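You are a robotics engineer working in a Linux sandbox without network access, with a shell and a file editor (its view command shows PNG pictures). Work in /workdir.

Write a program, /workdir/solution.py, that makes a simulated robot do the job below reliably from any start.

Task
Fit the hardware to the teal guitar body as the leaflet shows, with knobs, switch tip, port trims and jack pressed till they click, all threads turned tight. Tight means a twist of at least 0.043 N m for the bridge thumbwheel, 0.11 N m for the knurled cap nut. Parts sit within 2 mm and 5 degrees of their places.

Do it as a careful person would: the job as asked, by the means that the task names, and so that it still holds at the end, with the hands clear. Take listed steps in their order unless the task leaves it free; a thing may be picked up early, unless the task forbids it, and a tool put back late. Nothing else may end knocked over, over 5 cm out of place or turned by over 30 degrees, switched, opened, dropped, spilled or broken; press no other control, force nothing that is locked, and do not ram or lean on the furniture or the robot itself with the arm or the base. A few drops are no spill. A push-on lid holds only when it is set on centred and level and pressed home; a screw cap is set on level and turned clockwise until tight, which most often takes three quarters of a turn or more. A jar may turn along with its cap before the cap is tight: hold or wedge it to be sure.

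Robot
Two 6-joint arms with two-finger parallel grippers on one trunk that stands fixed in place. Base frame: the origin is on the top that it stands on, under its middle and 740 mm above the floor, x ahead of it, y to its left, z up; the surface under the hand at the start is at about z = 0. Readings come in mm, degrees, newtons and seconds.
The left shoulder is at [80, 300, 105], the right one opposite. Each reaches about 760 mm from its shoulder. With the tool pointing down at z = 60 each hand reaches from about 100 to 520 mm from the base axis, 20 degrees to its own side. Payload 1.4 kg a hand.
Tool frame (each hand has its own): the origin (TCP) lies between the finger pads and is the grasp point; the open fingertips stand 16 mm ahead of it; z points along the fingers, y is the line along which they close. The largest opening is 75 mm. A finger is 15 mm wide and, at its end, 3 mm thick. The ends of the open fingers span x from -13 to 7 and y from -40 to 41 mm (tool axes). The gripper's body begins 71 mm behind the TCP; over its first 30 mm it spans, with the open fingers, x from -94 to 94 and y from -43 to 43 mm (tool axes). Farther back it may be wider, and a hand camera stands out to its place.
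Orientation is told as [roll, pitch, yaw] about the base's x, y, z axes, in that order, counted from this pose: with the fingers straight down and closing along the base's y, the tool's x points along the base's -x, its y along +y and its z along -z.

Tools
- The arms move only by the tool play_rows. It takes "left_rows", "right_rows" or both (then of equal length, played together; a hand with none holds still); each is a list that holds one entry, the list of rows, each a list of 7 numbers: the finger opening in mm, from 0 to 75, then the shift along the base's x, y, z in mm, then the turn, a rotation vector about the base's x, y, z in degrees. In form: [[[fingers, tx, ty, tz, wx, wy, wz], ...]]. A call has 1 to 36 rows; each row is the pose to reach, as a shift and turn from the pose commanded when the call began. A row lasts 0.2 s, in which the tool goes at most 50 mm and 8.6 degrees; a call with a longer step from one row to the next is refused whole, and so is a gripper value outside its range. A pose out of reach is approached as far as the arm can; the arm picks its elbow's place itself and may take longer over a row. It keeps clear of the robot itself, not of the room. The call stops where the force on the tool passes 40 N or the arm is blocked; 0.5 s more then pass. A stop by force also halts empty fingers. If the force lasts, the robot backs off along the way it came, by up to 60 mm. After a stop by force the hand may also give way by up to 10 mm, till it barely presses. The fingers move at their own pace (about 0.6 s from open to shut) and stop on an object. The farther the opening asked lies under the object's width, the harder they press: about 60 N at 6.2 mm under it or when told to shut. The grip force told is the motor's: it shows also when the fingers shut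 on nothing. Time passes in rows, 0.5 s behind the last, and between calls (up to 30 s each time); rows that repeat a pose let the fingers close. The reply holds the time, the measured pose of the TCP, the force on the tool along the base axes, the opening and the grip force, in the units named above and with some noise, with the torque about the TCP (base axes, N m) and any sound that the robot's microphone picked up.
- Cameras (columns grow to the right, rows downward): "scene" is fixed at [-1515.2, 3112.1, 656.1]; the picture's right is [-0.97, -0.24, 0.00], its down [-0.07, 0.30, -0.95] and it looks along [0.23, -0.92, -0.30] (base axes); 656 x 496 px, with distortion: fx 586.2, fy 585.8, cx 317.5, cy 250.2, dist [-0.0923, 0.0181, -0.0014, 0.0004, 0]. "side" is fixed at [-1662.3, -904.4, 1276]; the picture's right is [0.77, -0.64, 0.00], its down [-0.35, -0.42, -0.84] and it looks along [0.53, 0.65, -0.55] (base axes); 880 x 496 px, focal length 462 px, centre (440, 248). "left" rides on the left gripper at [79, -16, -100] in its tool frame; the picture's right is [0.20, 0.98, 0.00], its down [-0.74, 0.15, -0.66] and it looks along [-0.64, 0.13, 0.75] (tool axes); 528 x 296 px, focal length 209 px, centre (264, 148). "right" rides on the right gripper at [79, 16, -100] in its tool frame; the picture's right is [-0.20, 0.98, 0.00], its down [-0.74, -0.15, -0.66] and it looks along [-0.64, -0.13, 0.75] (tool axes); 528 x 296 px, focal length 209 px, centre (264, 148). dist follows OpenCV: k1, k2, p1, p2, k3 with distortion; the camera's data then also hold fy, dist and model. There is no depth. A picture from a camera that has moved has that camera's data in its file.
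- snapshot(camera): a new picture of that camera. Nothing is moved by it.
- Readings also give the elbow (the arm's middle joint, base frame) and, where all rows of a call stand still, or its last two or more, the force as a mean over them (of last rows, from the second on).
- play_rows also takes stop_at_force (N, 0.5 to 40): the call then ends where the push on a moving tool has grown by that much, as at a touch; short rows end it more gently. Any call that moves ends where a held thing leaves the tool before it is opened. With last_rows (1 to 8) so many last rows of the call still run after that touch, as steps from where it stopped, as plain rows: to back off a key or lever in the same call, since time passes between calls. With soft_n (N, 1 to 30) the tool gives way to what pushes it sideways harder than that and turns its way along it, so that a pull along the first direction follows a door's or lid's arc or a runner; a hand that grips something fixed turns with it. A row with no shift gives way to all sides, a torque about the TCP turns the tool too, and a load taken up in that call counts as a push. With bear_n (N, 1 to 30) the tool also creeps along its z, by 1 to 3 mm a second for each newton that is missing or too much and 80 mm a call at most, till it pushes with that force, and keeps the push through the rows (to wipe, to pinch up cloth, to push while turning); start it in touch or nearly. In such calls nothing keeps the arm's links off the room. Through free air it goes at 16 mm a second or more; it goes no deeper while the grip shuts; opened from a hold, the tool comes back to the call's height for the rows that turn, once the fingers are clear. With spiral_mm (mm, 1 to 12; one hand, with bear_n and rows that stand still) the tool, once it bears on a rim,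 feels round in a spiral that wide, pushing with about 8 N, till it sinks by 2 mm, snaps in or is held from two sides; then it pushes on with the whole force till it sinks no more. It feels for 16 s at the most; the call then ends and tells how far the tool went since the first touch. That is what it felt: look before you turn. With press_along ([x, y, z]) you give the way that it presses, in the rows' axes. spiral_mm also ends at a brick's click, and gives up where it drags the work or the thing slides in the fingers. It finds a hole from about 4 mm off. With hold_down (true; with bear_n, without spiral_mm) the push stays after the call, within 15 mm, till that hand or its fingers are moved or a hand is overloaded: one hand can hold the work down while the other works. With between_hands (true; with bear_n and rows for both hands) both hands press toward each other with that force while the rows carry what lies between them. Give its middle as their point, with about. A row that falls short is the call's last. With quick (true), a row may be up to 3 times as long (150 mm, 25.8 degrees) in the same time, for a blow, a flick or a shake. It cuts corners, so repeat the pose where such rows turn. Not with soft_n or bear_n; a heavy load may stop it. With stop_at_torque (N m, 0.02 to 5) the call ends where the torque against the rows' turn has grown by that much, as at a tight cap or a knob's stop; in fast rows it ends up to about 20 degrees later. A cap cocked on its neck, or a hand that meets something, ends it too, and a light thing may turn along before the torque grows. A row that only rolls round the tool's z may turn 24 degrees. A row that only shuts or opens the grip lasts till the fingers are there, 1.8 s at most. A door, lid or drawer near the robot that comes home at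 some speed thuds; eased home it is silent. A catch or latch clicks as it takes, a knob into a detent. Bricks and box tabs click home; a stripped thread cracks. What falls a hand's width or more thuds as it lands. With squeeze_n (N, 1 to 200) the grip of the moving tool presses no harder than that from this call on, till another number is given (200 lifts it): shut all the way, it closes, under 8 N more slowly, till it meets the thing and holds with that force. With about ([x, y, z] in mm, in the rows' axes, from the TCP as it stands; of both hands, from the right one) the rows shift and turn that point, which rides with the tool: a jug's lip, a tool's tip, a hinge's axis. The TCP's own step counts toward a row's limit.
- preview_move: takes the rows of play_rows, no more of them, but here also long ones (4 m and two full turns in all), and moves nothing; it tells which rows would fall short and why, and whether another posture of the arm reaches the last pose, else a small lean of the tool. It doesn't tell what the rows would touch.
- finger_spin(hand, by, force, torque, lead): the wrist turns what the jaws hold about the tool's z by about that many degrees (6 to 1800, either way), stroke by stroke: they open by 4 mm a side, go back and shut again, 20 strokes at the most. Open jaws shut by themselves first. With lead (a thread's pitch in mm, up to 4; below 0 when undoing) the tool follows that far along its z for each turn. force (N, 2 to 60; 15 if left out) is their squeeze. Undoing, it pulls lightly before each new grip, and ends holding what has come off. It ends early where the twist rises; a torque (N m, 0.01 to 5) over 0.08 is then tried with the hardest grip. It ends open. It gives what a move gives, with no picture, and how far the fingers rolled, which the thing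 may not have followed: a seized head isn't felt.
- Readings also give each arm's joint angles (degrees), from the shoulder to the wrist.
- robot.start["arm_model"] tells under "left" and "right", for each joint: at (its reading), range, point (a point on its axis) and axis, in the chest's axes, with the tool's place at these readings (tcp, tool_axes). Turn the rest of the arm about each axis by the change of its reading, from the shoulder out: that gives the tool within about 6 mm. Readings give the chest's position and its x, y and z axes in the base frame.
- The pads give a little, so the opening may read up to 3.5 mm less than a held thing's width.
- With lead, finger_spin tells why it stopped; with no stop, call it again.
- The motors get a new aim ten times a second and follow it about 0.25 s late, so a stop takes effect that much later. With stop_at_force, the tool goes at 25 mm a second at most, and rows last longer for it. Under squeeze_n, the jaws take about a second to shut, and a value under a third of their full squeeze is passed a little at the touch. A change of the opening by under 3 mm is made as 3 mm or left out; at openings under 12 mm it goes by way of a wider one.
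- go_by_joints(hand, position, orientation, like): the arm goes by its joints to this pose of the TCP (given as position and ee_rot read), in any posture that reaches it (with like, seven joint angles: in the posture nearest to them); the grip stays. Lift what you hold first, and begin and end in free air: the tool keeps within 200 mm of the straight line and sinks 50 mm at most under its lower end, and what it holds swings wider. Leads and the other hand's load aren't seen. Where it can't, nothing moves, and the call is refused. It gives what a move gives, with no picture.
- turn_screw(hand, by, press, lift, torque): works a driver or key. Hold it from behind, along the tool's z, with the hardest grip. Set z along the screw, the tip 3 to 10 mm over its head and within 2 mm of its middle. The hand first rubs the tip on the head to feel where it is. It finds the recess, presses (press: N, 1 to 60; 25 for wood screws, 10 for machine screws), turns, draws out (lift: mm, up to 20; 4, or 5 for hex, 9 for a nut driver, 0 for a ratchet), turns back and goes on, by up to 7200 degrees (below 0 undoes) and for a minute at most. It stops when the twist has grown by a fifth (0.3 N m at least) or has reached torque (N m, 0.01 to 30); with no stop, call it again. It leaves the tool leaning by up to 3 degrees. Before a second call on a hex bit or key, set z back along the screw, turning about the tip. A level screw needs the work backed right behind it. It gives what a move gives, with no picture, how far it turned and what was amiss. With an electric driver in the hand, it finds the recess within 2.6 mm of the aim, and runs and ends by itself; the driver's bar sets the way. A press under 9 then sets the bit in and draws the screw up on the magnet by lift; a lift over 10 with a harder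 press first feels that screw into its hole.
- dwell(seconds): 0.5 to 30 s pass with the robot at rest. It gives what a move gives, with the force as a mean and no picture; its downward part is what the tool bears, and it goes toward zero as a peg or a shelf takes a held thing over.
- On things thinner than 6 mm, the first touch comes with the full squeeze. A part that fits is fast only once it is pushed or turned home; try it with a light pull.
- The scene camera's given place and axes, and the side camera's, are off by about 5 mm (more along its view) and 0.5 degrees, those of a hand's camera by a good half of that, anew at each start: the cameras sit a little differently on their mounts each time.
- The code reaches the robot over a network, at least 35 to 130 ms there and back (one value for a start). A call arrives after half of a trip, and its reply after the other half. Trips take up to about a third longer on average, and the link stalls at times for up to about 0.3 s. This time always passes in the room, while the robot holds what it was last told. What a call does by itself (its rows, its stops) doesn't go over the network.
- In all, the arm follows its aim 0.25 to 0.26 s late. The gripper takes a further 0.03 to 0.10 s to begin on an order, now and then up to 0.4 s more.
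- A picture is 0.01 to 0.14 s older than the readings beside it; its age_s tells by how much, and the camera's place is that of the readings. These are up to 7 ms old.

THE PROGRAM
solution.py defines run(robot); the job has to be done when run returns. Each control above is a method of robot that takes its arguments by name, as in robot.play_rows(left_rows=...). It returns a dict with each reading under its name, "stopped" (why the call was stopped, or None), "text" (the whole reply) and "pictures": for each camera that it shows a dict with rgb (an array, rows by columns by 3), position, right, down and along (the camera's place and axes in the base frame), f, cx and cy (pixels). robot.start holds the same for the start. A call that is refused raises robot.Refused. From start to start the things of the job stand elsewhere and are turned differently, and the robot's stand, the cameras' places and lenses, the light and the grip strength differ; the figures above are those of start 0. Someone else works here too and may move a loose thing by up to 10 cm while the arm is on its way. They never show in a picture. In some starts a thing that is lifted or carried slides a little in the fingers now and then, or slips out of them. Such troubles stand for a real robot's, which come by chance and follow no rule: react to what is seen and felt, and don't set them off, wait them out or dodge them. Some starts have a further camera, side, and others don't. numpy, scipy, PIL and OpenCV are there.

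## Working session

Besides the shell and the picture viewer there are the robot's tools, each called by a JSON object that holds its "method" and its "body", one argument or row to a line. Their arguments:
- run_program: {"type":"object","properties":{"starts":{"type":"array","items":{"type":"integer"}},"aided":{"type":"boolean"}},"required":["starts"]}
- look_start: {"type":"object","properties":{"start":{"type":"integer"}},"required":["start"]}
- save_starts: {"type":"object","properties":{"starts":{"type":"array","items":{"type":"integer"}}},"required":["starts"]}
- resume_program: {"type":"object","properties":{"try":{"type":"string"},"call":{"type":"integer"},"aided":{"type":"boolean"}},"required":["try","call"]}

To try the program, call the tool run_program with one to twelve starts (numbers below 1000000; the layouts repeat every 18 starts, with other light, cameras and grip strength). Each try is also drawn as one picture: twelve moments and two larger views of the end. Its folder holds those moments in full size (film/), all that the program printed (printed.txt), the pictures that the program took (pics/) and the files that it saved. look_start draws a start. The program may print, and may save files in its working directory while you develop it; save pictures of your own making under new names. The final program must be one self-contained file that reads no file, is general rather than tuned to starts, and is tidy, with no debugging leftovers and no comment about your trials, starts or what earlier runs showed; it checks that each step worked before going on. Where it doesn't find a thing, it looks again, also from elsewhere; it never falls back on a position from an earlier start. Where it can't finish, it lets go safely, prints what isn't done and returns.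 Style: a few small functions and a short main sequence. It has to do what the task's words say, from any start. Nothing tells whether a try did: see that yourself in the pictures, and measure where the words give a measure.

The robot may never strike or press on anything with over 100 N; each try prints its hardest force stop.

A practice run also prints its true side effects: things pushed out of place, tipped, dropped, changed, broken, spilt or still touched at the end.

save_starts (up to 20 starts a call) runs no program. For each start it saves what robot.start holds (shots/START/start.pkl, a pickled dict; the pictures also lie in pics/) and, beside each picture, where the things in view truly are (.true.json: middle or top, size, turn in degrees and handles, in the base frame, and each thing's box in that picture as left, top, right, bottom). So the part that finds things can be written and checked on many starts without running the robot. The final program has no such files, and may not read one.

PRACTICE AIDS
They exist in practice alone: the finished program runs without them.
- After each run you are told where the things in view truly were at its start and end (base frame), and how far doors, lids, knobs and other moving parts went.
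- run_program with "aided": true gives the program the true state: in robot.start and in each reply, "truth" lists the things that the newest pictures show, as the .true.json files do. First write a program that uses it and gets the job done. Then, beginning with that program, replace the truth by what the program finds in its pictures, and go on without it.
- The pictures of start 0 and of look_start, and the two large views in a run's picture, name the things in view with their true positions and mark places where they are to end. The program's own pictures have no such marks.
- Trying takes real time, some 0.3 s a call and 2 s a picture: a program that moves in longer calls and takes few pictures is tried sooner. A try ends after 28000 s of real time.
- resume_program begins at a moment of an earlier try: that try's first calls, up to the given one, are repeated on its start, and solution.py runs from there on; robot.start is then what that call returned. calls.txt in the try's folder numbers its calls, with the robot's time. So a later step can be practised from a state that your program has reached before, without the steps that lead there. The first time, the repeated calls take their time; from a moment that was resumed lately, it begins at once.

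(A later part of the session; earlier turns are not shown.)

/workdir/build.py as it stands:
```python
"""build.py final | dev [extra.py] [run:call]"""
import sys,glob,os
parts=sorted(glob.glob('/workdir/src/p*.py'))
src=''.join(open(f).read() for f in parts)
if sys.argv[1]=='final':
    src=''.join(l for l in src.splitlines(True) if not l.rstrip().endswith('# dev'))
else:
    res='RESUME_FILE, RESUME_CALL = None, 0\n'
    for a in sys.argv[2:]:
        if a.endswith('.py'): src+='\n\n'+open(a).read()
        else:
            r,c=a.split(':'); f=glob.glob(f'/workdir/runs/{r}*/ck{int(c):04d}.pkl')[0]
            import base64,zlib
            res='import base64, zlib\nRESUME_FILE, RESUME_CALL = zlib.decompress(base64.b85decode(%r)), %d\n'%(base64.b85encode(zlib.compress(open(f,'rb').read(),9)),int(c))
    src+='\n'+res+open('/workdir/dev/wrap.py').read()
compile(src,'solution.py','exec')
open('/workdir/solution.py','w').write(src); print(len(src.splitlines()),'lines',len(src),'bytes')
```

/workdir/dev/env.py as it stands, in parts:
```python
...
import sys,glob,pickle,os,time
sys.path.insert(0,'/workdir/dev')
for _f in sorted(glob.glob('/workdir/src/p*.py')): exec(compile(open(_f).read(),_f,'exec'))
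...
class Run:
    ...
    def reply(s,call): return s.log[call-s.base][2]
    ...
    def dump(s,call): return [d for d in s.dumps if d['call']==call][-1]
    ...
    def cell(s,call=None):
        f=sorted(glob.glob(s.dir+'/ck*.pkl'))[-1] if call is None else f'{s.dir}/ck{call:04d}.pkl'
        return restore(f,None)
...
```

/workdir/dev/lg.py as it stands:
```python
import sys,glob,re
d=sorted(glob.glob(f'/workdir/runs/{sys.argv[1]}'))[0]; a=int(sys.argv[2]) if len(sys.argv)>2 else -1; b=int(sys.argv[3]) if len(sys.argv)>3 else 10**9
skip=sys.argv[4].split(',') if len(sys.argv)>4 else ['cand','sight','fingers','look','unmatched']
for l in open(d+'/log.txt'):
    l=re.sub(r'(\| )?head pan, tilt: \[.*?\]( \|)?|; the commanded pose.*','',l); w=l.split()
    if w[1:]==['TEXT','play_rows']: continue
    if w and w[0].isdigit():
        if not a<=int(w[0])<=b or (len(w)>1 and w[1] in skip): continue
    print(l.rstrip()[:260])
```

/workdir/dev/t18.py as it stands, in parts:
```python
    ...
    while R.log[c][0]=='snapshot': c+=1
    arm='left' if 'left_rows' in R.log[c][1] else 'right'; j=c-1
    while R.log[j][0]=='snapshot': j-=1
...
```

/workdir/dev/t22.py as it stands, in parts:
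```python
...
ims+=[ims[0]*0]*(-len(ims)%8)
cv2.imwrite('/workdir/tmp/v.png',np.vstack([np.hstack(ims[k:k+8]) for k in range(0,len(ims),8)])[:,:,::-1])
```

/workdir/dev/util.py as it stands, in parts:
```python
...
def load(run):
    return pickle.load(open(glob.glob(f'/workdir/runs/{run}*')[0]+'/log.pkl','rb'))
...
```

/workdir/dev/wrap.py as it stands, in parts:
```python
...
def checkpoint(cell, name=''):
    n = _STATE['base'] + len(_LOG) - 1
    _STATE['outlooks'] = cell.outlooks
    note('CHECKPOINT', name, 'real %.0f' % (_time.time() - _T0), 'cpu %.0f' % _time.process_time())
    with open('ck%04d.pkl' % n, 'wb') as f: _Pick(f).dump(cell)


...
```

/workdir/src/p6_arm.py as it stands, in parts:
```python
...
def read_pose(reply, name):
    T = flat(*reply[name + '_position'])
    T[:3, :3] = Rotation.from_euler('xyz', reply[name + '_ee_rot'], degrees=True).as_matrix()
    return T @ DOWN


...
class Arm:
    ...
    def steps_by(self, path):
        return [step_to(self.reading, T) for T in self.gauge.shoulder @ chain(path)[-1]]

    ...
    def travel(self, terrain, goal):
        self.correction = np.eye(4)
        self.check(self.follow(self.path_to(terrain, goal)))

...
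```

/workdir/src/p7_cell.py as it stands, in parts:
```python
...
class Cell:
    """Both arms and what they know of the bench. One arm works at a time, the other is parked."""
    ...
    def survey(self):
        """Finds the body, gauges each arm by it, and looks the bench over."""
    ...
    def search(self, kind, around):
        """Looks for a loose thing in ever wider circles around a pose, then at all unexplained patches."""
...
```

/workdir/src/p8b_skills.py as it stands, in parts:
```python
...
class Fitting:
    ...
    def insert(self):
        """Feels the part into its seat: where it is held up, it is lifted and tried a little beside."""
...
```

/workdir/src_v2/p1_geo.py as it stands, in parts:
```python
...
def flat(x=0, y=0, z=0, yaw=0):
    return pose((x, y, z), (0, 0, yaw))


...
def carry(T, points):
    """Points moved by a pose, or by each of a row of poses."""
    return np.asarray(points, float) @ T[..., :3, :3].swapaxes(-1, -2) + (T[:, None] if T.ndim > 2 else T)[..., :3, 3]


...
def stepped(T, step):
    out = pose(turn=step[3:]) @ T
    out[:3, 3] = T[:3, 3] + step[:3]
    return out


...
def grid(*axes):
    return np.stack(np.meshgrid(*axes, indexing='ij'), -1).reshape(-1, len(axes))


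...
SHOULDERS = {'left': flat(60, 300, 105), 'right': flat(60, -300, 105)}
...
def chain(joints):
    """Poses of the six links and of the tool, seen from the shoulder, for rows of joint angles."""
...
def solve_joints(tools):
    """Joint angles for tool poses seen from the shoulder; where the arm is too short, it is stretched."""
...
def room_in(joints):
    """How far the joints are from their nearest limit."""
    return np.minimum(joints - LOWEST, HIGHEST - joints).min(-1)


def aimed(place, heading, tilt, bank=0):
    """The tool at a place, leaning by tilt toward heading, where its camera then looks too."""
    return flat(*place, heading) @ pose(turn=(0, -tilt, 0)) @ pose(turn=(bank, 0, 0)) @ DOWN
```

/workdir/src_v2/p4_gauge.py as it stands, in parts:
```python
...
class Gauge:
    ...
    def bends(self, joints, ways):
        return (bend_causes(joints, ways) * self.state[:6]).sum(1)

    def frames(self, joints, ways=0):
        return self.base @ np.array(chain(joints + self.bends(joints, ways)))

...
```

```bash
cd /workdir; python3 dev/lg.py 016_start2 661 720 cand,sight,fingers,look,unmatched,push,load,focus,line,locate;  python3 dev/lg.py 016_start4 243 275 cand,sight,fingers,look,unmatched,push,load,focus,line,locate; python3 dev/lg.py 016_start5 177 190 cand,sight,fingers,look,unmatched,push,load,focus,line,locate; python3 dev/lg.py 016_start5 437 456 cand,sight,fingers,look,unmatched,push,load,focus,line,locate
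```

```text
661 INSPECT cap nut 0.85 81 1.70 [0.07 0.03 1.21 3.28 -1.33 0.01]
661 CHECKPOINT cap nut real 1055 cpu 41
661 PLAN thumbwheel right 39.5 True 14.0 14.0 [367.7 -372.0]
670 at grasp [0.04 0.08 -0.38 -0.05 -0.58 -0.16]
671 gripped 16.4 18 [-1.40 0.50 0.40]
678 PRINT thumbwheel: a pose is out of reach
682 gone small port trim [215.6 387.8] 0.14
682 gone bridge [128.0 166.7] 0.12
682 gone small port trim [312.2 408.3] 0.15
688 put down [168.3 1.77 -1.17] 0.31 [-1.80 -1.70 6.20]
690 PLAN thumbwheel left 0.00 True 0.00 0.00 [168.3 1.77]
695 gone thumbwheel [168.3 1.77] 0.12
695 PRINT thumbwheel: the thumbwheel is gone
696 PLAN thumbwheel right 39.8 True 14.0 14.0 [407.6 -368.7]
705 at grasp [0.23 0.07 1.02 0.18 -0.05 -0.03]
706 gripped 16.4 18 [-0.20 -0.70 -0.30]
709 new large port trim [433.4 442.4] 0.29 0.48
713 PRINT thumbwheel: a pose is out of reach
717 gone knob [443.6 535.5] 0.23
243 INSPECT pickup ring 0.93 395 -0.28 [-0.73 0.35 -0.45 0.37 0.02 0.01]
243 CHECKPOINT pickup ring real 330 cpu 29
243 PLAN pickup ring right 65.5 True 21.0 21.0 [559.4 -90.2]
252 at grasp [0.13 0.28 1.79 0.17 0.16 0.12]
253 gripped 44.8 46 [5.70 2.60 1.30]
260 PRINT pickup ring: a pose is out of reach
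268 put down [275.6 -35.0 0.10] 0.20 [0.80 1.30 4.60]
270 PLAN pickup ring left 0.00 True 0.00 0.00 [275.6 -35.0]
177 INSPECT pickup ring 0.73 372 -0.04 [-0.69 0.19 -0.38 0.70 0.08 0.02]
177 CHECKPOINT pickup ring real 279 cpu 24
177 PLAN tailpiece left 153.2 False 39.0 39.0 [540.1 642.2]
181 PRINT tailpiece: a pose is out of reach
182 PLAN tailpiece left 158.8 False 39.0 39.0 [538.4 639.4]
190 at grasp [-0.18 -0.22 0.47 0.08 -0.17 -0.02]
437 INSPECT cap nut 0.84 80 1.18 [0.06 0.13 0.98 1.32 0.46 -0.01]
437 CHECKPOINT cap nut real 677 cpu 38
437 PLAN cap nut left 87.5 True 20.0 20.0 [274.4 -233.6]
441 TEXT play_rows left hand out of reach, approached as far as the arm can: row 4 (row 4: joint 6 at its end (1 is at the shoulder); short by 9.0 mm and 2.0 degrees)
443 TEXT play_rows left hand out of reach, approached as far as the arm can: row 1 (row 1: joint 6 at its end (1 is at the shoulder); short by 7.0 mm and 2.0 degrees)
444 TEXT play_rows left hand out of reach, approached as far as the arm can: row 1 (row 1: joint 6 at its end (1 is at the shoulder); short by 5.0 mm and 2.0 degrees)
445 TEXT play_rows left hand out of reach, approached as far as the arm can: row 1 (row 1: joint 6 at its end (1 is at the shoulder); short by 4.0 mm and 2.0 degrees)
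446 TEXT play_rows left hand out of reach, approached as far as the arm can: row 1 (row 1: joint 6 at its end (1 is at the shoulder); short by 4.0 mm and 1.0 degrees)
447 TEXT play_rows left hand out of reach, approached as far as the arm can: row 1 (row 1: joint 6 at its end (1 is at the shoulder); short by 5.0 mm and 2.0 degrees)
448 TEXT play_rows left hand out of reach, approached as far as the arm can: row 3 (row 3: joint 6 at its end (1 is at the shoulder); short by 5.0 mm and 1.0 degrees)
449 TEXT play_rows left hand out of reach, approached as far as the arm can: row 1 (row 1: joint 6 at its end (1 is at the shoulder); short by 8.0 mm and 2.0 degrees)
450 TEXT play_rows left hand out of reach, approached as far as the arm can: row 1 (row 1: joint 6 at its end (1 is at the shoulder); short by 7.0 mm and 2.0 degrees)
450 at grasp [2.71 0.48 -5.09 0.26 0.26 -1.57]
451 gripped 14.6 16 [-1.10 3.30 -0.30]
453 PRINT cap nut: a move was refused: row 1 steps farther than a row can; nothing moved
```

```bash
cd /workdir; cat > dev/t24.py <<'E'
import sys; sys.path.insert(0,'/workdir/dev')
from env import *
R=Run('016_start5')
print([ (j['range']) for j in R.reply(0)['arm_model']['left']['joints']] if 'joints' in R.reply(0)['arm_model']['left'] else R.reply(0)['arm_model']['left'])
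for c in (440,441,443,447,450,452,453):
    n,k,r=R.log[c]
    if n!='play_rows': continue
    T=read_pose(r,'left'); print(c,r['left_joint angles'],solve_joints(inv(SHOULDERS['left'])@T), solve_joints(inv(SHOULDERS['left'])@stepped(read_pose([l for l in R.log[:c] if l[0]=='play_rows'][-1][2],'left'),np.array(k['left_rows'][0][-1][1:]))))
# extreme joint readings in all runs, and out-of-reach texts
import re,collections
lo=np.full(7,999.);hi=-lo
for d in sorted(glob.glob('/workdir/runs/016_*')):
    R=Run(os.path.basename(d))
    for i,(n,k,r) in enumerate(R.log):
        for h in ('left','right'):
            if h+'_joint angles' in r: lo=np.minimum(lo,r[h+'_joint angles']); hi=np.maximum(hi,r[h+'_joint angles'])
        if 'out of reach' in r.get('text','') :
            h='left' if 'left_rows' in k else 'right'
            print(d[-7:],i,r[h+'_joint angles'],re.findall(r'\(row \d+: (.*?)\)$',[l for l in r['text'].split('\n') if 'out of reach' in l][0]))
print(lo,hi)
E
python3 dev/t24.py | cut -c1-230
```

```text
{'at': [0.21, 24.65, 0.0, 75.63, 79.46, 89.85, 0.36], 'range': [[-148.0, 173.0], [-88.0, 118.0], [0.0, 0.0], [2.0, 175.0], [-88.0, 88.0], [2.0, 178.0], [-118.0, 118.0]], 'point': [[60.0, 300.0, -40.9], [80.0, 299.9, 0.0], [80.0, 2
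441 [77.5, 61.3, 0.0, 30.2, 72.5, 109.0, -114.8] [ -77.51   61.36   30.07   72.53   19.03 -114.76] [ -77.17   61.97   30.57   72.17   18.7  -116.9 ]
443 [77.5, 62.5, 0.0, 28.0, 74.0, 109.0, -114.8] [ -77.47   62.55   27.93   74.07   19.04 -114.77] [ -77.17   61.84   30.85   72.01   18.68 -116.91]
447 [77.7, 63.4, 0.0, 27.7, 74.1, 109.0, -114.8] [ -77.71   63.46   27.57   74.13   18.95 -114.77] [ -77.17   61.82   30.85   72.01   18.68 -116.91]
450 [77.8, 65.6, 0.0, 25.4, 75.5, 109.3, -114.8] [ -77.75   65.7    25.13   75.68   19.26 -114.82] [ -77.17   63.36   30.85   72.02   18.68 -116.91]
452 [77.8, 62.8, 0.0, 22.0, 77.1, 109.3, -114.8] [ -77.83   62.76   22.08   77.12   19.37 -114.83] [ -77.85   61.94   23.75   76.37   19.43 -114.76]
453 [25.9, 28.4, 0.0, 66.5, 77.0, 92.1, -27.9] [-25.95  28.44  66.53  76.98   2.17 -27.9 ] [-25.5   28.9   65.41  77.47   2.03 -25.29]
_start0 1300 [78.1, -14.1, 0.0, 131.5, 74.3, 84.7, 20.2] ["the arm would meet the robot's body; short by 5.0 mm and 0.0 degrees"]
_start0 1302 [78.0, -14.0, 0.0, 131.4, 74.3, 84.7, 20.1] ["the arm would meet the robot's body; short by 10.0 mm and 1.0 degrees"]
_start0 1303 [78.0, -14.0, 0.0, 131.4, 74.3, 84.7, 20.1] ["the arm would meet the robot's body; short by 11.0 mm and 1.0 degrees"]
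_start0 1304 [78.0, -13.9, 0.0, 131.4, 74.3, 84.7, 20.1] ["the arm would meet the robot's body; short by 11.0 mm and 1.0 degrees"]
_start0 1305 [78.0, -13.9, 0.0, 131.4, 74.3, 84.7, 20.1] ["the arm would meet the robot's body; short by 11.0 mm and 1.0 degrees"]
_start0 1306 [78.0, -13.9, 0.0, 131.4, 74.3, 84.7, 20.1] ["the arm would meet the robot's body; short by 11.0 mm and 1.0 degrees"]
_start0 1307 [78.0, -13.9, 0.0, 131.4, 74.3, 84.7, 20.1] ["the arm would meet the robot's body; short by 5.0 mm and 0.0 degrees"]
_start0 1308 [78.0, -13.9, 0.0, 131.4, 74.3, 84.7, 20.1] ["the arm would meet the robot's body; short by 9.0 mm and 0.0 degrees"]
_start0 1309 [78.0, -13.9, 0.0, 131.4, 74.3, 84.7, 20.1] ["the arm would meet the robot's body; short by 10.0 mm and 0.0 degrees"]
start17 737 [52.8, 57.6, 0.0, 31.6, 86.8, 79.1, 111.5] ['joint 4 at its end (1 is at the shoulder); short by 5.0 mm and 0.0 degrees']
_start5 441 [77.5, 61.3, 0.0, 30.2, 72.5, 109.0, -114.8] ['joint 6 at its end (1 is at the shoulder); short by 9.0 mm and 2.0 degrees']
_start5 443 [77.5, 62.5, 0.0, 28.0, 74.0, 109.0, -114.8] ['joint 6 at its end (1 is at the shoulder); short by 7.0 mm and 2.0 degrees']
_start5 444 [77.6, 62.9, 0.0, 27.9, 73.9, 109.0, -114.8] ['joint 6 at its end (1 is at the shoulder); short by 5.0 mm and 2.0 degrees']
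_start5 445 [77.7, 63.4, 0.0, 27.2, 74.3, 109.0, -114.8] ['joint 6 at its end (1 is at the shoulder); short by 4.0 mm and 2.0 degrees']
_start5 446 [77.7, 63.4, 0.0, 27.7, 74.0, 109.0, -114.8] ['joint 6 at its end (1 is at the shoulder); short by 4.0 mm and 1.0 degrees']
_start5 447 [77.7, 63.4, 0.0, 27.7, 74.1, 109.0, -114.8] ['joint 6 at its end (1 is at the shoulder); short by 5.0 mm and 2.0 degrees']
_start5 448 [77.8, 65.8, 0.0, 24.2, 75.8, 109.4, -114.8] ['joint 6 at its end (1 is at the shoulder); short by 5.0 mm and 1.0 degrees']
_start5 449 [77.7, 65.7, 0.0, 24.7, 75.7, 109.1, -114.8] ['joint 6 at its end (1 is at the shoulder); short by 8.0 mm and 2.0 degrees']
_start5 450 [77.8, 65.6, 0.0, 25.4, 75.5, 109.3, -114.8] ['joint 6 at its end (1 is at the shoulder); short by 7.0 mm and 2.0 degrees']
_start6 752 [87.3, 24.5, 0.0, 90.7, 33.6, 65.5, -45.0] ["the arm would meet the robot's body; short by 9.0 mm and 0.0 degrees"]
_start6 765 [122.1, -40.1, 0.0, 152.2, 54.8, 128.8, 69.2] ["the arm would meet the robot's body; short by 7.0 mm and 0.0 degrees"]
_start6 766 [122.1, -40.1, 0.0, 152.2, 54.8, 128.8, 69.2] ["the arm would meet the robot's body; short by 9.0 mm and 0.0 degrees"]
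_start6 767 [122.1, -40.1, 0.0, 152.2, 54.8, 128.8, 69.2] ["the arm would meet the robot's body; short by 9.0 mm and 0.0 degrees"]
_start6 777 [121.8, -42.2, 0.0, 152.6, 54.9, 128.4, 66.0] ["the arm would meet the robot's body; short by 4.0 mm and 0.0 degrees"]
_start6 778 [121.8, -42.2, 0.0, 152.6, 54.9, 128.4, 66.0] ["the arm would meet the robot's body; short by 10.0 mm and 0.0 degrees"]
_start6 779 [121.9, -42.2, 0.0, 152.6, 54.9, 128.4, 66.0] ["the arm would meet the robot's body; short by 10.0 mm and 0.0 degrees"]
_start6 788 [121.7, -43.2, 0.0, 153.2, 54.4, 128.6, 65.4] ["the arm would meet the robot's body; short by 3.0 mm and 0.0 degrees"]
_start6 789 [121.7, -43.2, 0.0, 153.2, 54.3, 128.6, 65.4] ["the arm would meet the robot's body; short by 10.0 mm and 1.0 degrees"]
_start6 790 [121.7, -43.2, 0.0, 153.2, 54.3, 128.6, 65.4] ["the arm would meet the robot's body; short by 10.0 mm and 1.0 degrees"]
_start6 802 [121.2, -42.2, 0.0, 152.9, 54.2, 128.4, 66.0] ["the arm would meet the robot's body; short by 3.0 mm and 0.0 degrees"]
_start6 803 [121.3, -42.2, 0.0, 152.9, 54.2, 128.4, 66.0] ["the arm would meet the robot's body; short by 10.0 mm and 0.0 degrees"]
_start6 804 [121.3, -42.2, 0.0, 152.9, 54.2, 128.4, 66.0] ["the arm would meet the robot's body; short by 9.0 mm and 0.0 degrees"]
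_start6 816 [121.3, -43.2, 0.0, 153.0, 54.5, 128.3, 65.3] ["the arm would meet the robot's body; short by 4.0 mm and 0.0 degrees"]
_start6 817 [121.3, -43.2, 0.0, 153.0, 54.5, 128.3, 65.3] ["the arm would meet the robot's body; short by 10.0 mm and 1.0 degrees"]
_start6 818 [121.3, -43.2, 0.0, 153.0, 54.5, 128.3, 65.3] ["the arm would meet the robot's body; short by 10.0 mm and 1.0 degrees"]
_start7 807 [-35.8, 61.2, 0.0, 34.0, 81.1, 82.3, 93.4] ['joint 4 at its end (1 is at the shoulder); short by 11.0 mm and 1.0 degrees']
[-129.9  -67.4    0.    18.8   -5.1   44.7 -114.8] [122.4  69.9   0.  157.4  89.9 132.3 115.9]
```

```bash
cd /workdir; grep -E "PLAN|PRINT|gone|new " runs/016_start0/log.txt | awk '$1>=1219 && $1<=1460' | cut -c1-150; echo; grep -E "PLAN|PRINT|gone|new " runs/016_start6/log.txt | awk '$1>=735 && $1<=830' | cut -c1-150 | head -12; cat > dev/t25.py <<'E'
import sys; sys.path.insert(0,'/workdir/dev')
from env import *
for run,ck,h,calls in (('016_start5',437,0,[443]),('016_start17',None,0,[737]),('016_start7',None,1,[807]),('016_start0',1296,0,[1303]),('016_start6',736,0,[752,766,789])):
    R=Run(run); cell=R.cell(ck)
    for c in calls:
        n,k,r=R.log[c]; h=0 if 'left_rows' in k else 1; a=cell.arms[h]; T=read_pose(r,a.name); j=solve_joints(inv(a.gauge.shoulder)@T)
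        Tc=stepped(read_pose([l for l in R.log[:c] if l[0]=='play_rows'][-1][2],a.name),np.array(k[a.name+'_rows'][0][-1][1:])); jc=solve_joints(inv(a.gauge.shoulder)@Tc)
        print(run,c,a.name,j,'cmd',jc,'bends',a.gauge.bends(j[None],0)[0],'base',a.gauge.state[6,:3])
        F=a.gauge.frames(j)[:,0]; print('    links',[f[:3,3].round() for f in F[2:]], 'cam',(F[-1]@a.gauge.mount)[:3,3].round(),'tail',carry(F[-1],(-94,0,-80)).round())
E
python3 dev/t25.py
```

```text
1220 PLAN knob left 0.00 True 0.00 0.01 [234.5 298.2]
1220 PRINT knob: no free way was found
1221 PLAN knob left 0.00 True 0.00 0.01 [234.5 298.2]
1228 PRINT knob: no free way was found
1239 PLAN knob left 0.00 True 0.00 0.01 [240.3 288.9]
1296 PLAN knob left 25.2 True 10.00 10.0 [55.0 173.1]
1296 PRINT knob: no free way was found
1297 PLAN knob left 25.2 True 10.00 10.0 [55.0 173.1]
1310 PRINT knob: the fingers did not close well on the knob
1311 PLAN knob left 39.4 True 14.0 14.0 [563.2 183.0]
1377 new large port trim [440.8 369.0] -1.62 0.68
1377 new small port trim [305.3 405.3] -0.56 0.63
1460 PRINT FAILED no knob was found
1460 PLAN jack right 172.5 False 0.00 0.00 [259.8 -367.6]

736 PRINT unconfirmed bridge
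736 PLAN control panel left 1000000.0 True 0.00 0.00 [555.1 799.8]
736 PRINT FAILED the control panel is out of reach
736 PLAN jack right 239.1 False 34.0 34.0 [537.3 -8.38]
756 PLAN jack left 112.5 True 39.0 41.5 [71.5 134.4]
768 PRINT jack: the fingers did not close well on the jack
771 new jack [61.2 147.5] 136.8 0.34
771 PLAN jack left 112.5 True 39.0 41.5 [71.6 136.1]
780 PRINT jack: the fingers did not close well on the jack
783 new jack [61.3 146.2] 133.3 0.56
783 PLAN jack left 112.5 True 39.0 41.5 [71.4 135.4]
791 PRINT jack: the fingers did not close well on the jack
016_start5 443 left [ -77.47   62.55   27.93   74.07   19.04 -114.77] cmd [ -77.17   61.84   30.85   72.01   18.68 -116.91] bends [ 0.37  1.    0.04  2.75 -2.48 -4.22] base [ 0.01  1.14 -4.06]
    links [array([115.,  51., 219.]), array([ 169., -189.,  273.]), array([ 174., -204.,  201.]), array([ 174., -204.,  201.]), array([ 270., -234.,   62.])] cam [ 312. -224.  185.] tail [ 158. -203.  102.]
016_start17 737 right [  52.77   57.61   31.58   86.88   10.92 -111.41] cmd [  52.84   59.59   27.24   89.05   10.8  -111.32] bends [ 0.06  0.03 -0.2   0.41 -1.43 -2.31] base [-5.33 -0.89 -4.04]
    links [array([ 201., -107.,  243.]), array([348.,  87., 308.]), array([351.,  91., 234.]), array([351.,  91., 234.]), array([315., 154.,  78.])] cam [299. 212. 187.] tail [368.  61. 140.]
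016_start7 807 left [35.76 61.27 33.71 81.2  -7.71 93.33] cmd [35.78 62.71 30.01 82.29 -7.8  93.4 ] bends [ 0.28  0.71  0.36  3.48 -1.9   3.4 ] base [ 9.73  1.09 -4.11]
    links [array([273., 449., 228.]), array([474., 596., 266.]), array([474., 596., 192.]), array([474., 596., 192.]), array([521., 542.,  35.])] cam [575. 508. 144.] tail [450. 620.  98.]
016_start0 1303 left [-77.95 -13.92 131.41  74.31  -5.34  20.1 ] cmd [-76.78 -11.64 137.32  65.97  -5.51  21.36] bends [-0.59  0.17 -0.06 -2.36  1.31 -0.2 ] base [-3.44 -1.53 -0.57]
    links [array([ 46., 340., 361.]), array([ 95., 100., 301.]), array([ 93., 112., 228.]), array([ 93., 112., 228.]), array([ 55., 174.,  72.])] cam [  9. 216. 188.] tail [111.  83. 134.]
016_start6 752 right [87.34 24.52 90.74 33.54 24.47 44.92] cmd [87.46 26.14 95.26 27.36 24.7  45.12] bends [-1.06  0.04  0.61  6.14  0.94 -1.77] base [12.62 -0.24 -7.26]
    links [array([  79., -170.,  337.]), array([ 96.,  76., 283.]), array([ 98., 106., 216.]), array([ 98., 106., 216.]), array([ 59., 147.,  53.])] cam [134.  47.  94.] tail [ 35. 170. 172.]
016_start6 766 left [-122.12  -40.2   152.18   54.86   38.77   69.18] cmd [-122.66  -39.29  155.78   51.27   38.33   70.08] bends [-0.13  0.27 -0.08  2.06 -0.88  4.78] base [ 1.16  1.06 -2.56]
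    links [array([138., 427., 306.]), array([  6., 216., 267.]), array([ -1., 204., 194.]), array([ -1., 204., 194.]), array([ 50., 153.,  38.])] cam [-52. 226.  65.] tail [ 65. 138. 160.]
016_start6 789 left [-121.59  -43.16  153.18   54.3    38.6    65.32] cmd [-121.49  -41.85  156.79   50.36   37.64   65.96] bends [-0.13  0.26 -0.07  2.07 -0.88  4.78] base [ 1.16  1.06 -2.56]
    links [array([143., 436., 297.]), array([ 11., 223., 267.]), array([  3., 209., 195.]), array([  3., 209., 195.]), array([ 52., 154.,  39.])] cam [-46. 232.  65.] tail [ 67. 140. 161.]
```

View /workdir/runs/016_start6/film.png

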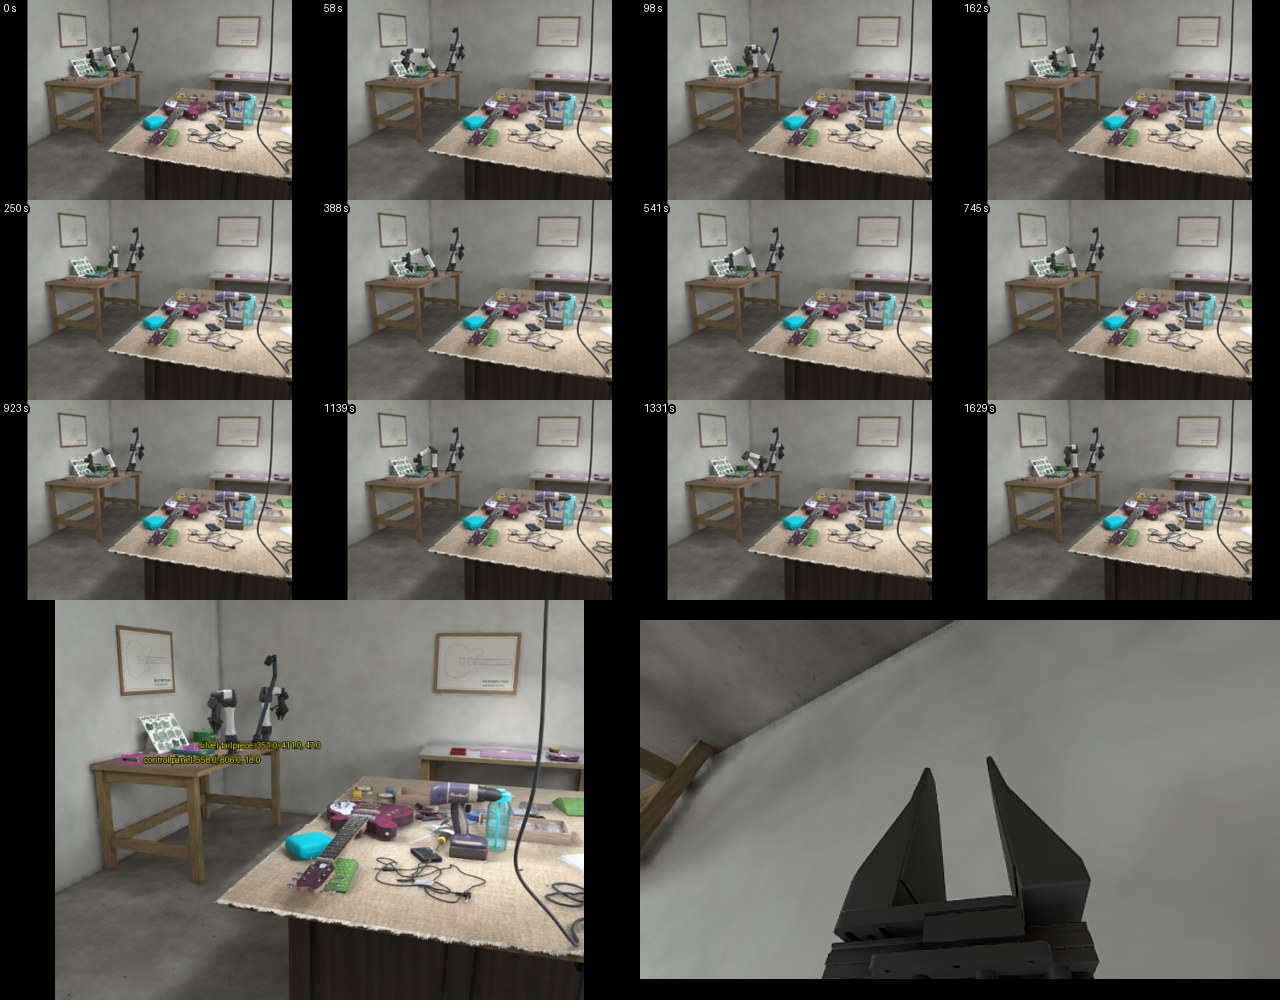

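```bash
cd /workdir; cat > dev/x4.py <<'E'
def trial(robot):
    cell = Cell(robot)
    cell.survey()
    checkpoint(cell, 'survey')
    arm = cell.arms[0]
    cell.travel(arm, np.array([-20., -10, 80, 60, 0, 0]))
    rng = np.random.default_rng(int(abs(robot.start['left_position'][0] * 10 + robot.start['right_position'][0] * 1000 + robot.start['right_position'][2] * 77777)))
    out = []
    while len(out) < 110:
        x, y, head, tilt = rng.uniform((-20, -120, -180, -30), (170, 480, 180, 35))
        tools = np.array([aimed((x, y, z), head, tilt) for z in np.arange(250, 19, -10)])
        J = solve_joints(inv(arm.gauge.shoulder) @ tools)
        ok = room_in(J) > 6
        if not ok[-8:].all(): continue
        J = J[len(ok) - np.argmin(np.r_[ok[::-1], False]):]
        path = np.vstack([np.linspace(arm.joints, J[0], 13)[1:-1], J])
        path[:11, 1] -= 20 * np.sin(np.pi * np.arange(1, 12) / 12)
        try:
            r = robot._robot.preview_move(left_rows=[[[20., *map(float, s)] for s in arm.steps_by(path)]])
            out.append((path, r['text']))
        except robot.Refused as e:
            out.append((path, 'REFUSED ' + str(e)))
    _pk.dump(out, open('prev.pkl', 'wb'))
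E
python3 build.py dev dev/x4.py
```

```text
1999 lines 95802 bytes
```

{"method": "run_program", "body": {
  "starts": [10,11,12,14,15,16],
  "aided": true
}}

```text
start 10: the program ran to its end; ended at 180 s after 195 calls; force stops 0; side effects: none; picture: runs/017_start10/film.png
truly, at the start (base frame, mm): open black pickup middle [418.0, -553.0, 12.0], turned 82.0 degrees; covered silver pickup middle [321.0, -558.0, 12.0], turned -9.0 degrees; pickup ring middle [75.0, -517.0, 4.0], turned 15.0 degrees; pickup ring middle [581.0, -598.0, 4.0], turned -8.0 degrees; gold bridge middle [458.0, 1.0, 6.0], turned 173.0 degrees; silver tailpiece middle [353.0, -32.0, 6.0], turned -142.0 degrees; control panel middle [180.0, -6.0, 18.0], turned 169.0 degrees; black knob middle [442.0, 213.0, 9.0], turned -22.0 degrees; black knob middle [449.0, -84.0, 9.0], turned 117.0 degrees; black knob middle [75.0, -124.0, 9.0], turned 75.0 degrees; black knob middle [495.0, 72.0, 9.0], turned -10.0 degrees; bridge thumbwheel middle [194.0, -718.0, 23.0], turned -101.0 degrees; knurled cap nut middle [272.0, -733.0, 27.0], turned -101.0 degrees; bridge thumbwheel middle [233.0, -725.0, 23.0], turned -101.0 degrees; knurled cap nut middle [312.0, -741.0, 27.0], turned -101.0 degrees; jack socket middle [256.0, -656.0, 10.0], turned -157.0 degrees
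truly, at the end (base frame, mm): open black pickup middle [418.0, -553.0, 12.0], turned 82.0 degrees; covered silver pickup middle [321.0, -558.0, 12.0], turned -9.0 degrees; pickup ring middle [75.0, -517.0, 4.0], turned 15.0 degrees; pickup ring middle [581.0, -598.0, 4.0], turned -8.0 degrees; gold bridge middle [458.0, 1.0, 6.0], turned 173.0 degrees; silver tailpiece middle [353.0, -32.0, 6.0], turned -142.0 degrees; control panel middle [180.0, -6.0, 18.0], turned 169.0 degrees; black knob middle [442.0, 213.0, 9.0], turned -22.0 degrees; black knob middle [449.0, -84.0, 9.0], turned 117.0 degrees; black knob middle [75.0, -124.0, 9.0], turned 75.0 degrees; black knob middle [495.0, 72.0, 9.0], turned -10.0 degrees; jack socket middle [256.0, -656.0, 10.0], turned -157.0 degrees; small port trim middle [383.0, 75.0, 8.0], turned 150.0 degrees; large port trim middle [384.0, 140.0, 8.0], turned 180.0 degrees; small port trim middle [480.0, 129.0, 8.0], turned -114.0 degrees; peg board middle [292.0, -737.0, 13.0], turned -101.0 degrees

start 11: the program ran to its end; ended at 169 s after 192 calls; force stops 0; side effects: none; picture: runs/017_start11/film.png
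truly, at the start (base frame, mm): open black pickup middle [142.0, -584.0, 12.0], turned 3.0 degrees; covered silver pickup middle [407.0, -580.0, 12.0], turned -81.0 degrees; pickup ring middle [415.0, -817.0, 4.0], turned -41.0 degrees; pickup ring middle [339.0, -648.0, 4.0], turned 90.0 degrees; gold bridge middle [239.0, 34.0, 6.0], turned 150.0 degrees; silver tailpiece middle [350.0, 47.0, 6.0], turned 91.0 degrees; control panel middle [375.0, 168.0, 18.0], turned -82.0 degrees; black knob middle [533.0, 143.0, 9.0], turned -151.0 degrees; black knob middle [516.0, -61.0, 9.0], turned -31.0 degrees; jack socket middle [334.0, -539.0, 10.0], turned -32.0 degrees; large port trim middle [387.0, -68.0, 8.0], turned -14.0 degrees; small port trim middle [517.0, 67.0, 8.0], turned 56.0 degrees; teal guitar body middle [358.0, -299.0, 29.0], turned -90.0 degrees; hardware leaflet middle [647.0, -322.0, 133.0], turned -90.0 degrees; peg board middle [365.0, -705.0, 13.0], turned -90.0 degrees
truly, at the end (base frame, mm): open black pickup middle [142.0, -584.0, 12.0], turned 3.0 degrees; covered silver pickup middle [407.0, -580.0, 12.0], turned -81.0 degrees; pickup ring middle [415.0, -817.0, 4.0], turned -41.0 degrees; pickup ring middle [339.0, -648.0, 4.0], turned 90.0 degrees; gold bridge middle [239.0, 34.0, 6.0], turned 150.0 degrees; silver tailpiece middle [350.0, 47.0, 6.0], turned 91.0 degrees; control panel middle [375.0, 168.0, 18.0], turned -82.0 degrees; large port trim middle [387.0, -68.0, 8.0], turned -14.0 degrees; peg board middle [365.0, -705.0, 13.0], turned -90.0 degrees

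start 12: the program ran to its end; ended at 177 s after 196 calls; force stops 0; side effects: none; picture: runs/017_start12/film.png
truly, at the start (base frame, mm): open black pickup middle [58.0, -494.0, 12.0], turned -22.0 degrees; covered silver pickup middle [280.0, -833.0, 12.0], turned -5.0 degrees; pickup ring middle [290.0, -537.0, 4.0], turned -98.0 degrees; pickup ring middle [143.0, -698.0, 4.0], turned 5.0 degrees; gold bridge middle [62.0, -157.0, 6.0], turned 142.0 degrees; silver tailpiece middle [120.0, 79.0, 6.0], turned -1.0 degrees; control panel middle [463.0, 233.0, 18.0], turned 171.0 degrees; black knob middle [380.0, 62.0, 9.0], turned 46.0 degrees; black knob middle [227.0, 249.0, 9.0], turned -35.0 degrees; black knob middle [402.0, 2.0, 9.0], turned 137.0 degrees; black knob middle [443.0, 89.0, 9.0], turned 116.0 degrees; bridge thumbwheel middle [284.0, -705.0, 23.0], turned -88.0 degrees; knurled cap nut middle [364.0, -703.0, 27.0], turned -88.0 degrees; bridge thumbwheel middle [324.0, -704.0, 23.0], turned -88.0 degrees; knurled cap nut middle [404.0, -702.0, 27.0], turned -88.0 degrees; amber switch tip middle [444.0, -700.0, 29.0], turned -88.0 degrees
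truly, at the end (base frame, mm): open black pickup middle [58.0, -494.0, 12.0], turned -22.0 degrees; covered silver pickup middle [280.0, -833.0, 12.0], turned -5.0 degrees; pickup ring middle [290.0, -537.0, 4.0], turned -98.0 degrees; pickup ring middle [143.0, -698.0, 4.0], turned 5.0 degrees; gold bridge middle [62.0, -157.0, 6.0], turned 142.0 degrees; silver tailpiece middle [120.0, 79.0, 6.0], turned -1.0 degrees; control panel middle [463.0, 233.0, 18.0], turned 171.0 degrees; black knob middle [380.0, 62.0, 9.0], turned 46.0 degrees; black knob middle [227.0, 249.0, 9.0], turned -35.0 degrees; black knob middle [402.0, 2.0, 9.0], turned 137.0 degrees; black knob middle [443.0, 89.0, 9.0], turned 116.0 degrees; bridge thumbwheel middle [284.0, -705.0, 23.0], turned -88.0 degrees; knurled cap nut middle [364.0, -703.0, 27.0], turned -88.0 degrees; knurled cap nut middle [404.0, -702.0, 27.0], turned -88.0 degrees; amber switch tip middle [444.0, -700.0, 29.0], turned -88.0 degrees; jack socket middle [417.0, -517.0, 10.0], turned -5.0 degrees

start 14: the program ran to its end; ended at 175 s after 187 calls; force stops 0; side effects: none; picture: runs/017_start14/film.png
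truly, at the start (base frame, mm): open black pickup middle [127.0, -154.0, 12.0], turned 39.0 degrees; covered silver pickup middle [392.0, -398.0, 12.0], turned -113.0 degrees; pickup ring middle [285.0, -183.0, 4.0], turned -165.0 degrees; pickup ring middle [407.0, -162.0, 4.0], turned -97.0 degrees; gold bridge middle [557.0, 416.0, 6.0], turned 135.0 degrees; silver tailpiece middle [346.0, 320.0, 6.0], turned 91.0 degrees; control panel middle [374.0, 405.0, 18.0], turned 4.0 degrees; black knob middle [464.0, 454.0, 9.0], turned 78.0 degrees; black knob middle [399.0, 547.0, 9.0], turned -157.0 degrees; black knob middle [526.0, 351.0, 9.0], turned -48.0 degrees; knurled cap nut middle [345.0, -305.0, 27.0], turned -90.0 degrees; knurled cap nut middle [385.0, -305.0, 27.0], turned -90.0 degrees; amber switch tip middle [425.0, -305.0, 29.0], turned -90.0 degrees; small port trim middle [383.0, 631.0, 8.0], turned 143.0 degrees; large port trim middle [293.0, 497.0, 8.0], turned -102.0 degrees; small port trim middle [394.0, 495.0, 8.0], turned -168.0 degrees
truly, at the end (base frame, mm): open black pickup middle [127.0, -154.0, 12.0], turned 39.0 degrees; covered silver pickup middle [392.0, -398.0, 12.0], turned -113.0 degrees; pickup ring middle [285.0, -183.0, 4.0], turned -165.0 degrees; pickup ring middle [407.0, -162.0, 4.0], turned -97.0 degrees; gold bridge middle [557.0, 416.0, 6.0], turned 135.0 degrees; silver tailpiece middle [346.0, 320.0, 6.0], turned 91.0 degrees; control panel middle [374.0, 405.0, 18.0], turned 4.0 degrees; bridge thumbwheel middle [265.0, -305.0, 23.0], turned -90.0 degrees; knurled cap nut middle [345.0, -305.0, 27.0], turned -90.0 degrees; bridge thumbwheel middle [305.0, -305.0, 23.0], turned -90.0 degrees; amber switch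 tip middle [425.0, -305.0, 29.0], turned -90.0 degrees; jack socket middle [562.0, -207.0, 10.0], turned 9.0 degrees; large port trim middle [293.0, 497.0, 8.0], turned -102.0 degrees; teal guitar body middle [358.0, 101.0, 29.0], turned -90.0 degrees; hardware leaflet middle [645.0, 98.0, 133.0], turned -89.0 degrees

start 15: the program ran to its end; ended at 167 s after 185 calls; force stops 0; side effects: none; picture: runs/017_start15/film.png
truly, at the start (base frame, mm): open black pickup middle [134.0, -23.0, 12.0], turned 101.0 degrees; covered silver pickup middle [289.0, -289.0, 12.0], turned -88.0 degrees; pickup ring middle [374.0, -68.0, 4.0], turned -13.0 degrees; pickup ring middle [471.0, -88.0, 4.0], turned -93.0 degrees; gold bridge middle [363.0, 547.0, 6.0], turned -37.0 degrees; silver tailpiece middle [449.0, 442.0, 6.0], turned 97.0 degrees; control panel middle [201.0, 616.0, 18.0], turned -109.0 degrees; black knob middle [282.0, 597.0, 9.0], turned 102.0 degrees; black knob middle [438.0, 675.0, 9.0], turned -132.0 degrees; black knob middle [652.0, 570.0, 9.0], turned -70.0 degrees; black knob middle [291.0, 503.0, 9.0], turned 167.0 degrees; knurled cap nut middle [359.0, -199.0, 27.0], turned -91.0 degrees; amber switch tip middle [399.0, -200.0, 29.0], turned -91.0 degrees; jack socket middle [399.0, -293.0, 10.0], turned -65.0 degrees; small port trim middle [445.0, 541.0, 8.0], turned -171.0 degrees; large port trim middle [491.0, 677.0, 8.0], turned -91.0 degrees
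truly, at the end (base frame, mm): open black pickup middle [134.0, -23.0, 12.0], turned 101.0 degrees; covered silver pickup middle [289.0, -289.0, 12.0], turned -88.0 degrees; pickup ring middle [374.0, -68.0, 4.0], turned -13.0 degrees; pickup ring middle [471.0, -88.0, 4.0], turned -93.0 degrees; gold bridge middle [363.0, 547.0, 6.0], turned -37.0 degrees; silver tailpiece middle [449.0, 442.0, 6.0], turned 97.0 degrees; control panel middle [201.0, 616.0, 18.0], turned -109.0 degrees; black knob middle [652.0, 570.0, 9.0], turned -70.0 degrees; small port trim middle [445.0, 541.0, 8.0], turned -171.0 degrees; large port trim middle [491.0, 677.0, 8.0], turned -91.0 degrees; teal guitar body middle [358.0, 201.0, 29.0], turned -90.0 degrees; hardware leaflet middle [644.0, 200.0, 133.0], turned -90.0 degrees

start 16: the program ran to its end; ended at 167 s after 191 calls; force stops 0; side effects: none; picture: runs/017_start16/film.png
truly, at the start (base frame, mm): open black pickup middle [205.0, -553.0, 12.0], turned 83.0 degrees; covered silver pickup middle [119.0, -522.0, 12.0], turned 1.0 degrees; pickup ring middle [399.0, -557.0, 4.0], turned -148.0 degrees; pickup ring middle [554.0, -614.0, 4.0], turned -73.0 degrees; gold bridge middle [344.0, -82.0, 6.0], turned -88.0 degrees; silver tailpiece middle [513.0, 31.0, 6.0], turned 126.0 degrees; control panel middle [323.0, -14.0, 18.0], turned 3.0 degrees; black knob middle [78.0, -44.0, 9.0], turned -6.0 degrees; black knob middle [616.0, 157.0, 9.0], turned -64.0 degrees; black knob middle [141.0, -88.0, 9.0], turned -162.0 degrees; black knob middle [81.0, -128.0, 9.0], turned -39.0 degrees; bridge thumbwheel middle [221.0, -706.0, 23.0], turned -89.0 degrees; knurled cap nut middle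 [301.0, -705.0, 27.0], turned -89.0 degrees; bridge thumbwheel middle [261.0, -705.0, 23.0], turned -89.0 degrees; knurled cap nut middle [341.0, -704.0, 27.0], turned -89.0 degrees; jack socket middle [308.0, -814.0, 10.0], turned 13.0 degrees
truly, at the end (base frame, mm): open black pickup middle [205.0, -553.0, 12.0], turned 83.0 degrees; covered silver pickup middle [119.0, -522.0, 12.0], turned 1.0 degrees; pickup ring middle [399.0, -557.0, 4.0], turned -148.0 degrees; pickup ring middle [554.0, -614.0, 4.0], turned -73.0 degrees; gold bridge middle [344.0, -82.0, 6.0], turned -88.0 degrees; silver tailpiece middle [513.0, 31.0, 6.0], turned 126.0 degrees; control panel middle [323.0, -14.0, 18.0], turned 3.0 degrees; black knob middle [78.0, -44.0, 9.0], turned -6.0 degrees; black knob middle [616.0, 157.0, 9.0], turned -64.0 degrees; black knob middle [141.0, -88.0, 9.0], turned -162.0 degrees; black knob middle [81.0, -128.0, 9.0], turned -39.0 degrees; bridge thumbwheel middle [221.0, -706.0, 23.0], turned -89.0 degrees; jack socket middle [308.0, -814.0, 10.0], turned 13.0 degrees; small port trim middle [243.0, 227.0, 8.0], turned -172.0 degrees; large port trim middle [382.0, 87.0, 8.0], turned 175.0 degrees; small port trim middle [316.0, 45.0, 8.0], turned -54.0 degrees
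```

```bash
cd /workdir; cat > dev/t26.py <<'E'
import sys; sys.path.insert(0,'/workdir/dev')
from env import *
import re
D=[]
for f in sorted(glob.glob('/workdir/runs/017_*/prev.pkl')): D+=[(f.split('/')[-2],)+x for x in pickle.load(open(f,'rb'))]
print(len(D))
for x in D[:7]: print(len(x[1]),x[2][:700]); print()
E
python3 dev/t26.py
```

```text
660
23 left hand would fall short: row 10 (row 10: joint 4 at its end (1 is at the shoulder); short by 36.0 mm and 250.0 degrees; another posture of the arm reaches the last pose)

22 left hand would fall short: row 22 (row 22: the arm would meet the robot's body; short by 13.0 mm and 0.0 degrees; no clear posture reaches the last pose from here; it does with the tool turned by [-6.0, 14.0, 0.0] degrees about the base axes)

28 left hand would fall short: row 27, 28 (row 27: the arm would meet the robot's body; short by 13.0 mm and 0.0 degrees; no clear posture reaches the last pose from here; it does with the tool turned by [-9.0, 11.0, -5.0] degrees about the base axes)

30 left hand would fall short: row 29, 30 (row 29: the arm would meet the robot's body; short by 8.0 mm and 0.0 degrees; no clear posture reaches the last pose from here; it does with the tool turned by [29.0, 8.0, 0.0] degrees about the base axes)

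20 left hand would fall short: row 15, 16, 17, 18, 19, 20 (row 15: the arm would meet the robot's body; short by 8.0 mm and 0.0 degrees; no clear posture reaches the last pose from here)

26 left hand would fall short: row 26 (row 26: the arm would meet the robot's body; short by 4.0 mm and 0.0 degrees; no clear posture reaches the last pose from here; it does with the tool turned by [13.0, 2.0, -7.0] degrees about the base axes)

26 every row is in reach
```

```bash
cd /workdir; cat > dev/t26.py <<'E'
import sys; sys.path.insert(0,'/workdir/dev')
from env import *
import re,collections
D=[]
for f in sorted(glob.glob('/workdir/runs/017_*/prev.pkl')): D+=[(f.split('/')[-2],)+x for x in pickle.load(open(f,'rb'))]
B=[];OK=[];cnt=collections.Counter()
for run,path,t in D:
    m=re.search(r'\(row (\d+): (.*?); short by ([\d.]+) mm and ([\d.]+)',t)
    cnt[(m[2][:30] if m else t[:20])]+=1
    if not m: OK.append(path[-1]); continue
    k=int(m[1])-1
    if 'body' in m[2] and k>11 and float(m[4])<2 and float(m[3])<16:
        T=SHOULDERS['left']@chain(path[k])[-1][0]; T=flat(z=float(m[3]))@T
        B.append((run,solve_joints(inv(SHOULDERS['left'])@T)))
print(cnt,len(B),len(OK))
pickle.dump((B,OK),open('/workdir/tmp/prev.pkl','wb'))
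import matplotlib; matplotlib.use('Agg'); import matplotlib.pyplot as plt
fig,ax=plt.subplots(1,2,figsize=(14,8))
TB=SHOULDERS['left']@chain(np.array([b[1] for b in B]))[-1]; TO=SHOULDERS['left']@chain(np.array(OK))[-1]
for a,p in zip(ax,[(0,0,0),(0,0,-100)]):
    P=carry(TB,[p])[:,0]; Q=carry(TO,[p])[:,0]
    s=a.scatter(P[:,0],P[:,1],c=P[:,2],cmap='jet'); plt.colorbar(s,ax=a); a.scatter(Q[:,0],Q[:,1],c='k',marker='+'); a.set_aspect('equal'); a.grid()
plt.savefig('/workdir/tmp/v.png',dpi=80)
E
python3 dev/t26.py
```

```text
Counter({'every row is in reac': 324, "the arm would meet the robot's": 313, 'joint 4 at its end (1 is at th': 22, 'joint 4, 6 at its end (1 is at': 1}) 220 324Traceback (most recent call last):
  File "/workdir/dev/t26.py", line 17, in <module>
    import matplotlib; matplotlib.use('Agg'); import matplotlib.pyplot as plt
    ^^^^^^^^^^^^^^^^^
ModuleNotFoundError: No module named 'matplotlib'
```

```bash
cd /workdir; cat > dev/t27.py <<'E'
import sys; sys.path.insert(0,'/workdir/dev')
from env import *
B,OK=pickle.load(open('/workdir/tmp/prev.pkl','rb'))
TB=SHOULDERS['left']@chain(np.array([b[1] for b in B]))[-1]; TO=SHOULDERS['left']@chain(np.array(OK))[-1]
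ims=[]
for p in [(0,0,0),(-20,0,-100)]:
    im=np.full((1300,700,3),255,np.uint8)
    f=lambda q:(int(200+q[0]*2),int(1000-q[1]*2))
    for g in range(-100,501,50):
        cv2.line(im,f((g,-150)),f((g,500)),(200,200,200)); cv2.line(im,f((-100,g)),f((250,g)),(200,200,200)); cv2.putText(im,str(g),f((-98,g)),0,0.5,(0,0,0)); cv2.putText(im,str(g),f((g,-140)),0,0.5,(0,0,0))
    for q in carry(TO,[p])[:,0]: cv2.drawMarker(im,f(q),(0,150,0),cv2.MARKER_CROSS,7)
    for q in carry(TB,[p])[:,0]: cv2.putText(im,'%d'%q[2],(f(q)[0]-10,f(q)[1]+4),0,0.42,(0,0,255))
    ims.append(im)
cv2.imwrite('/workdir/tmp/v.png',np.hstack(ims))
E
python3 dev/t27.py
```

```text
(no output)
```

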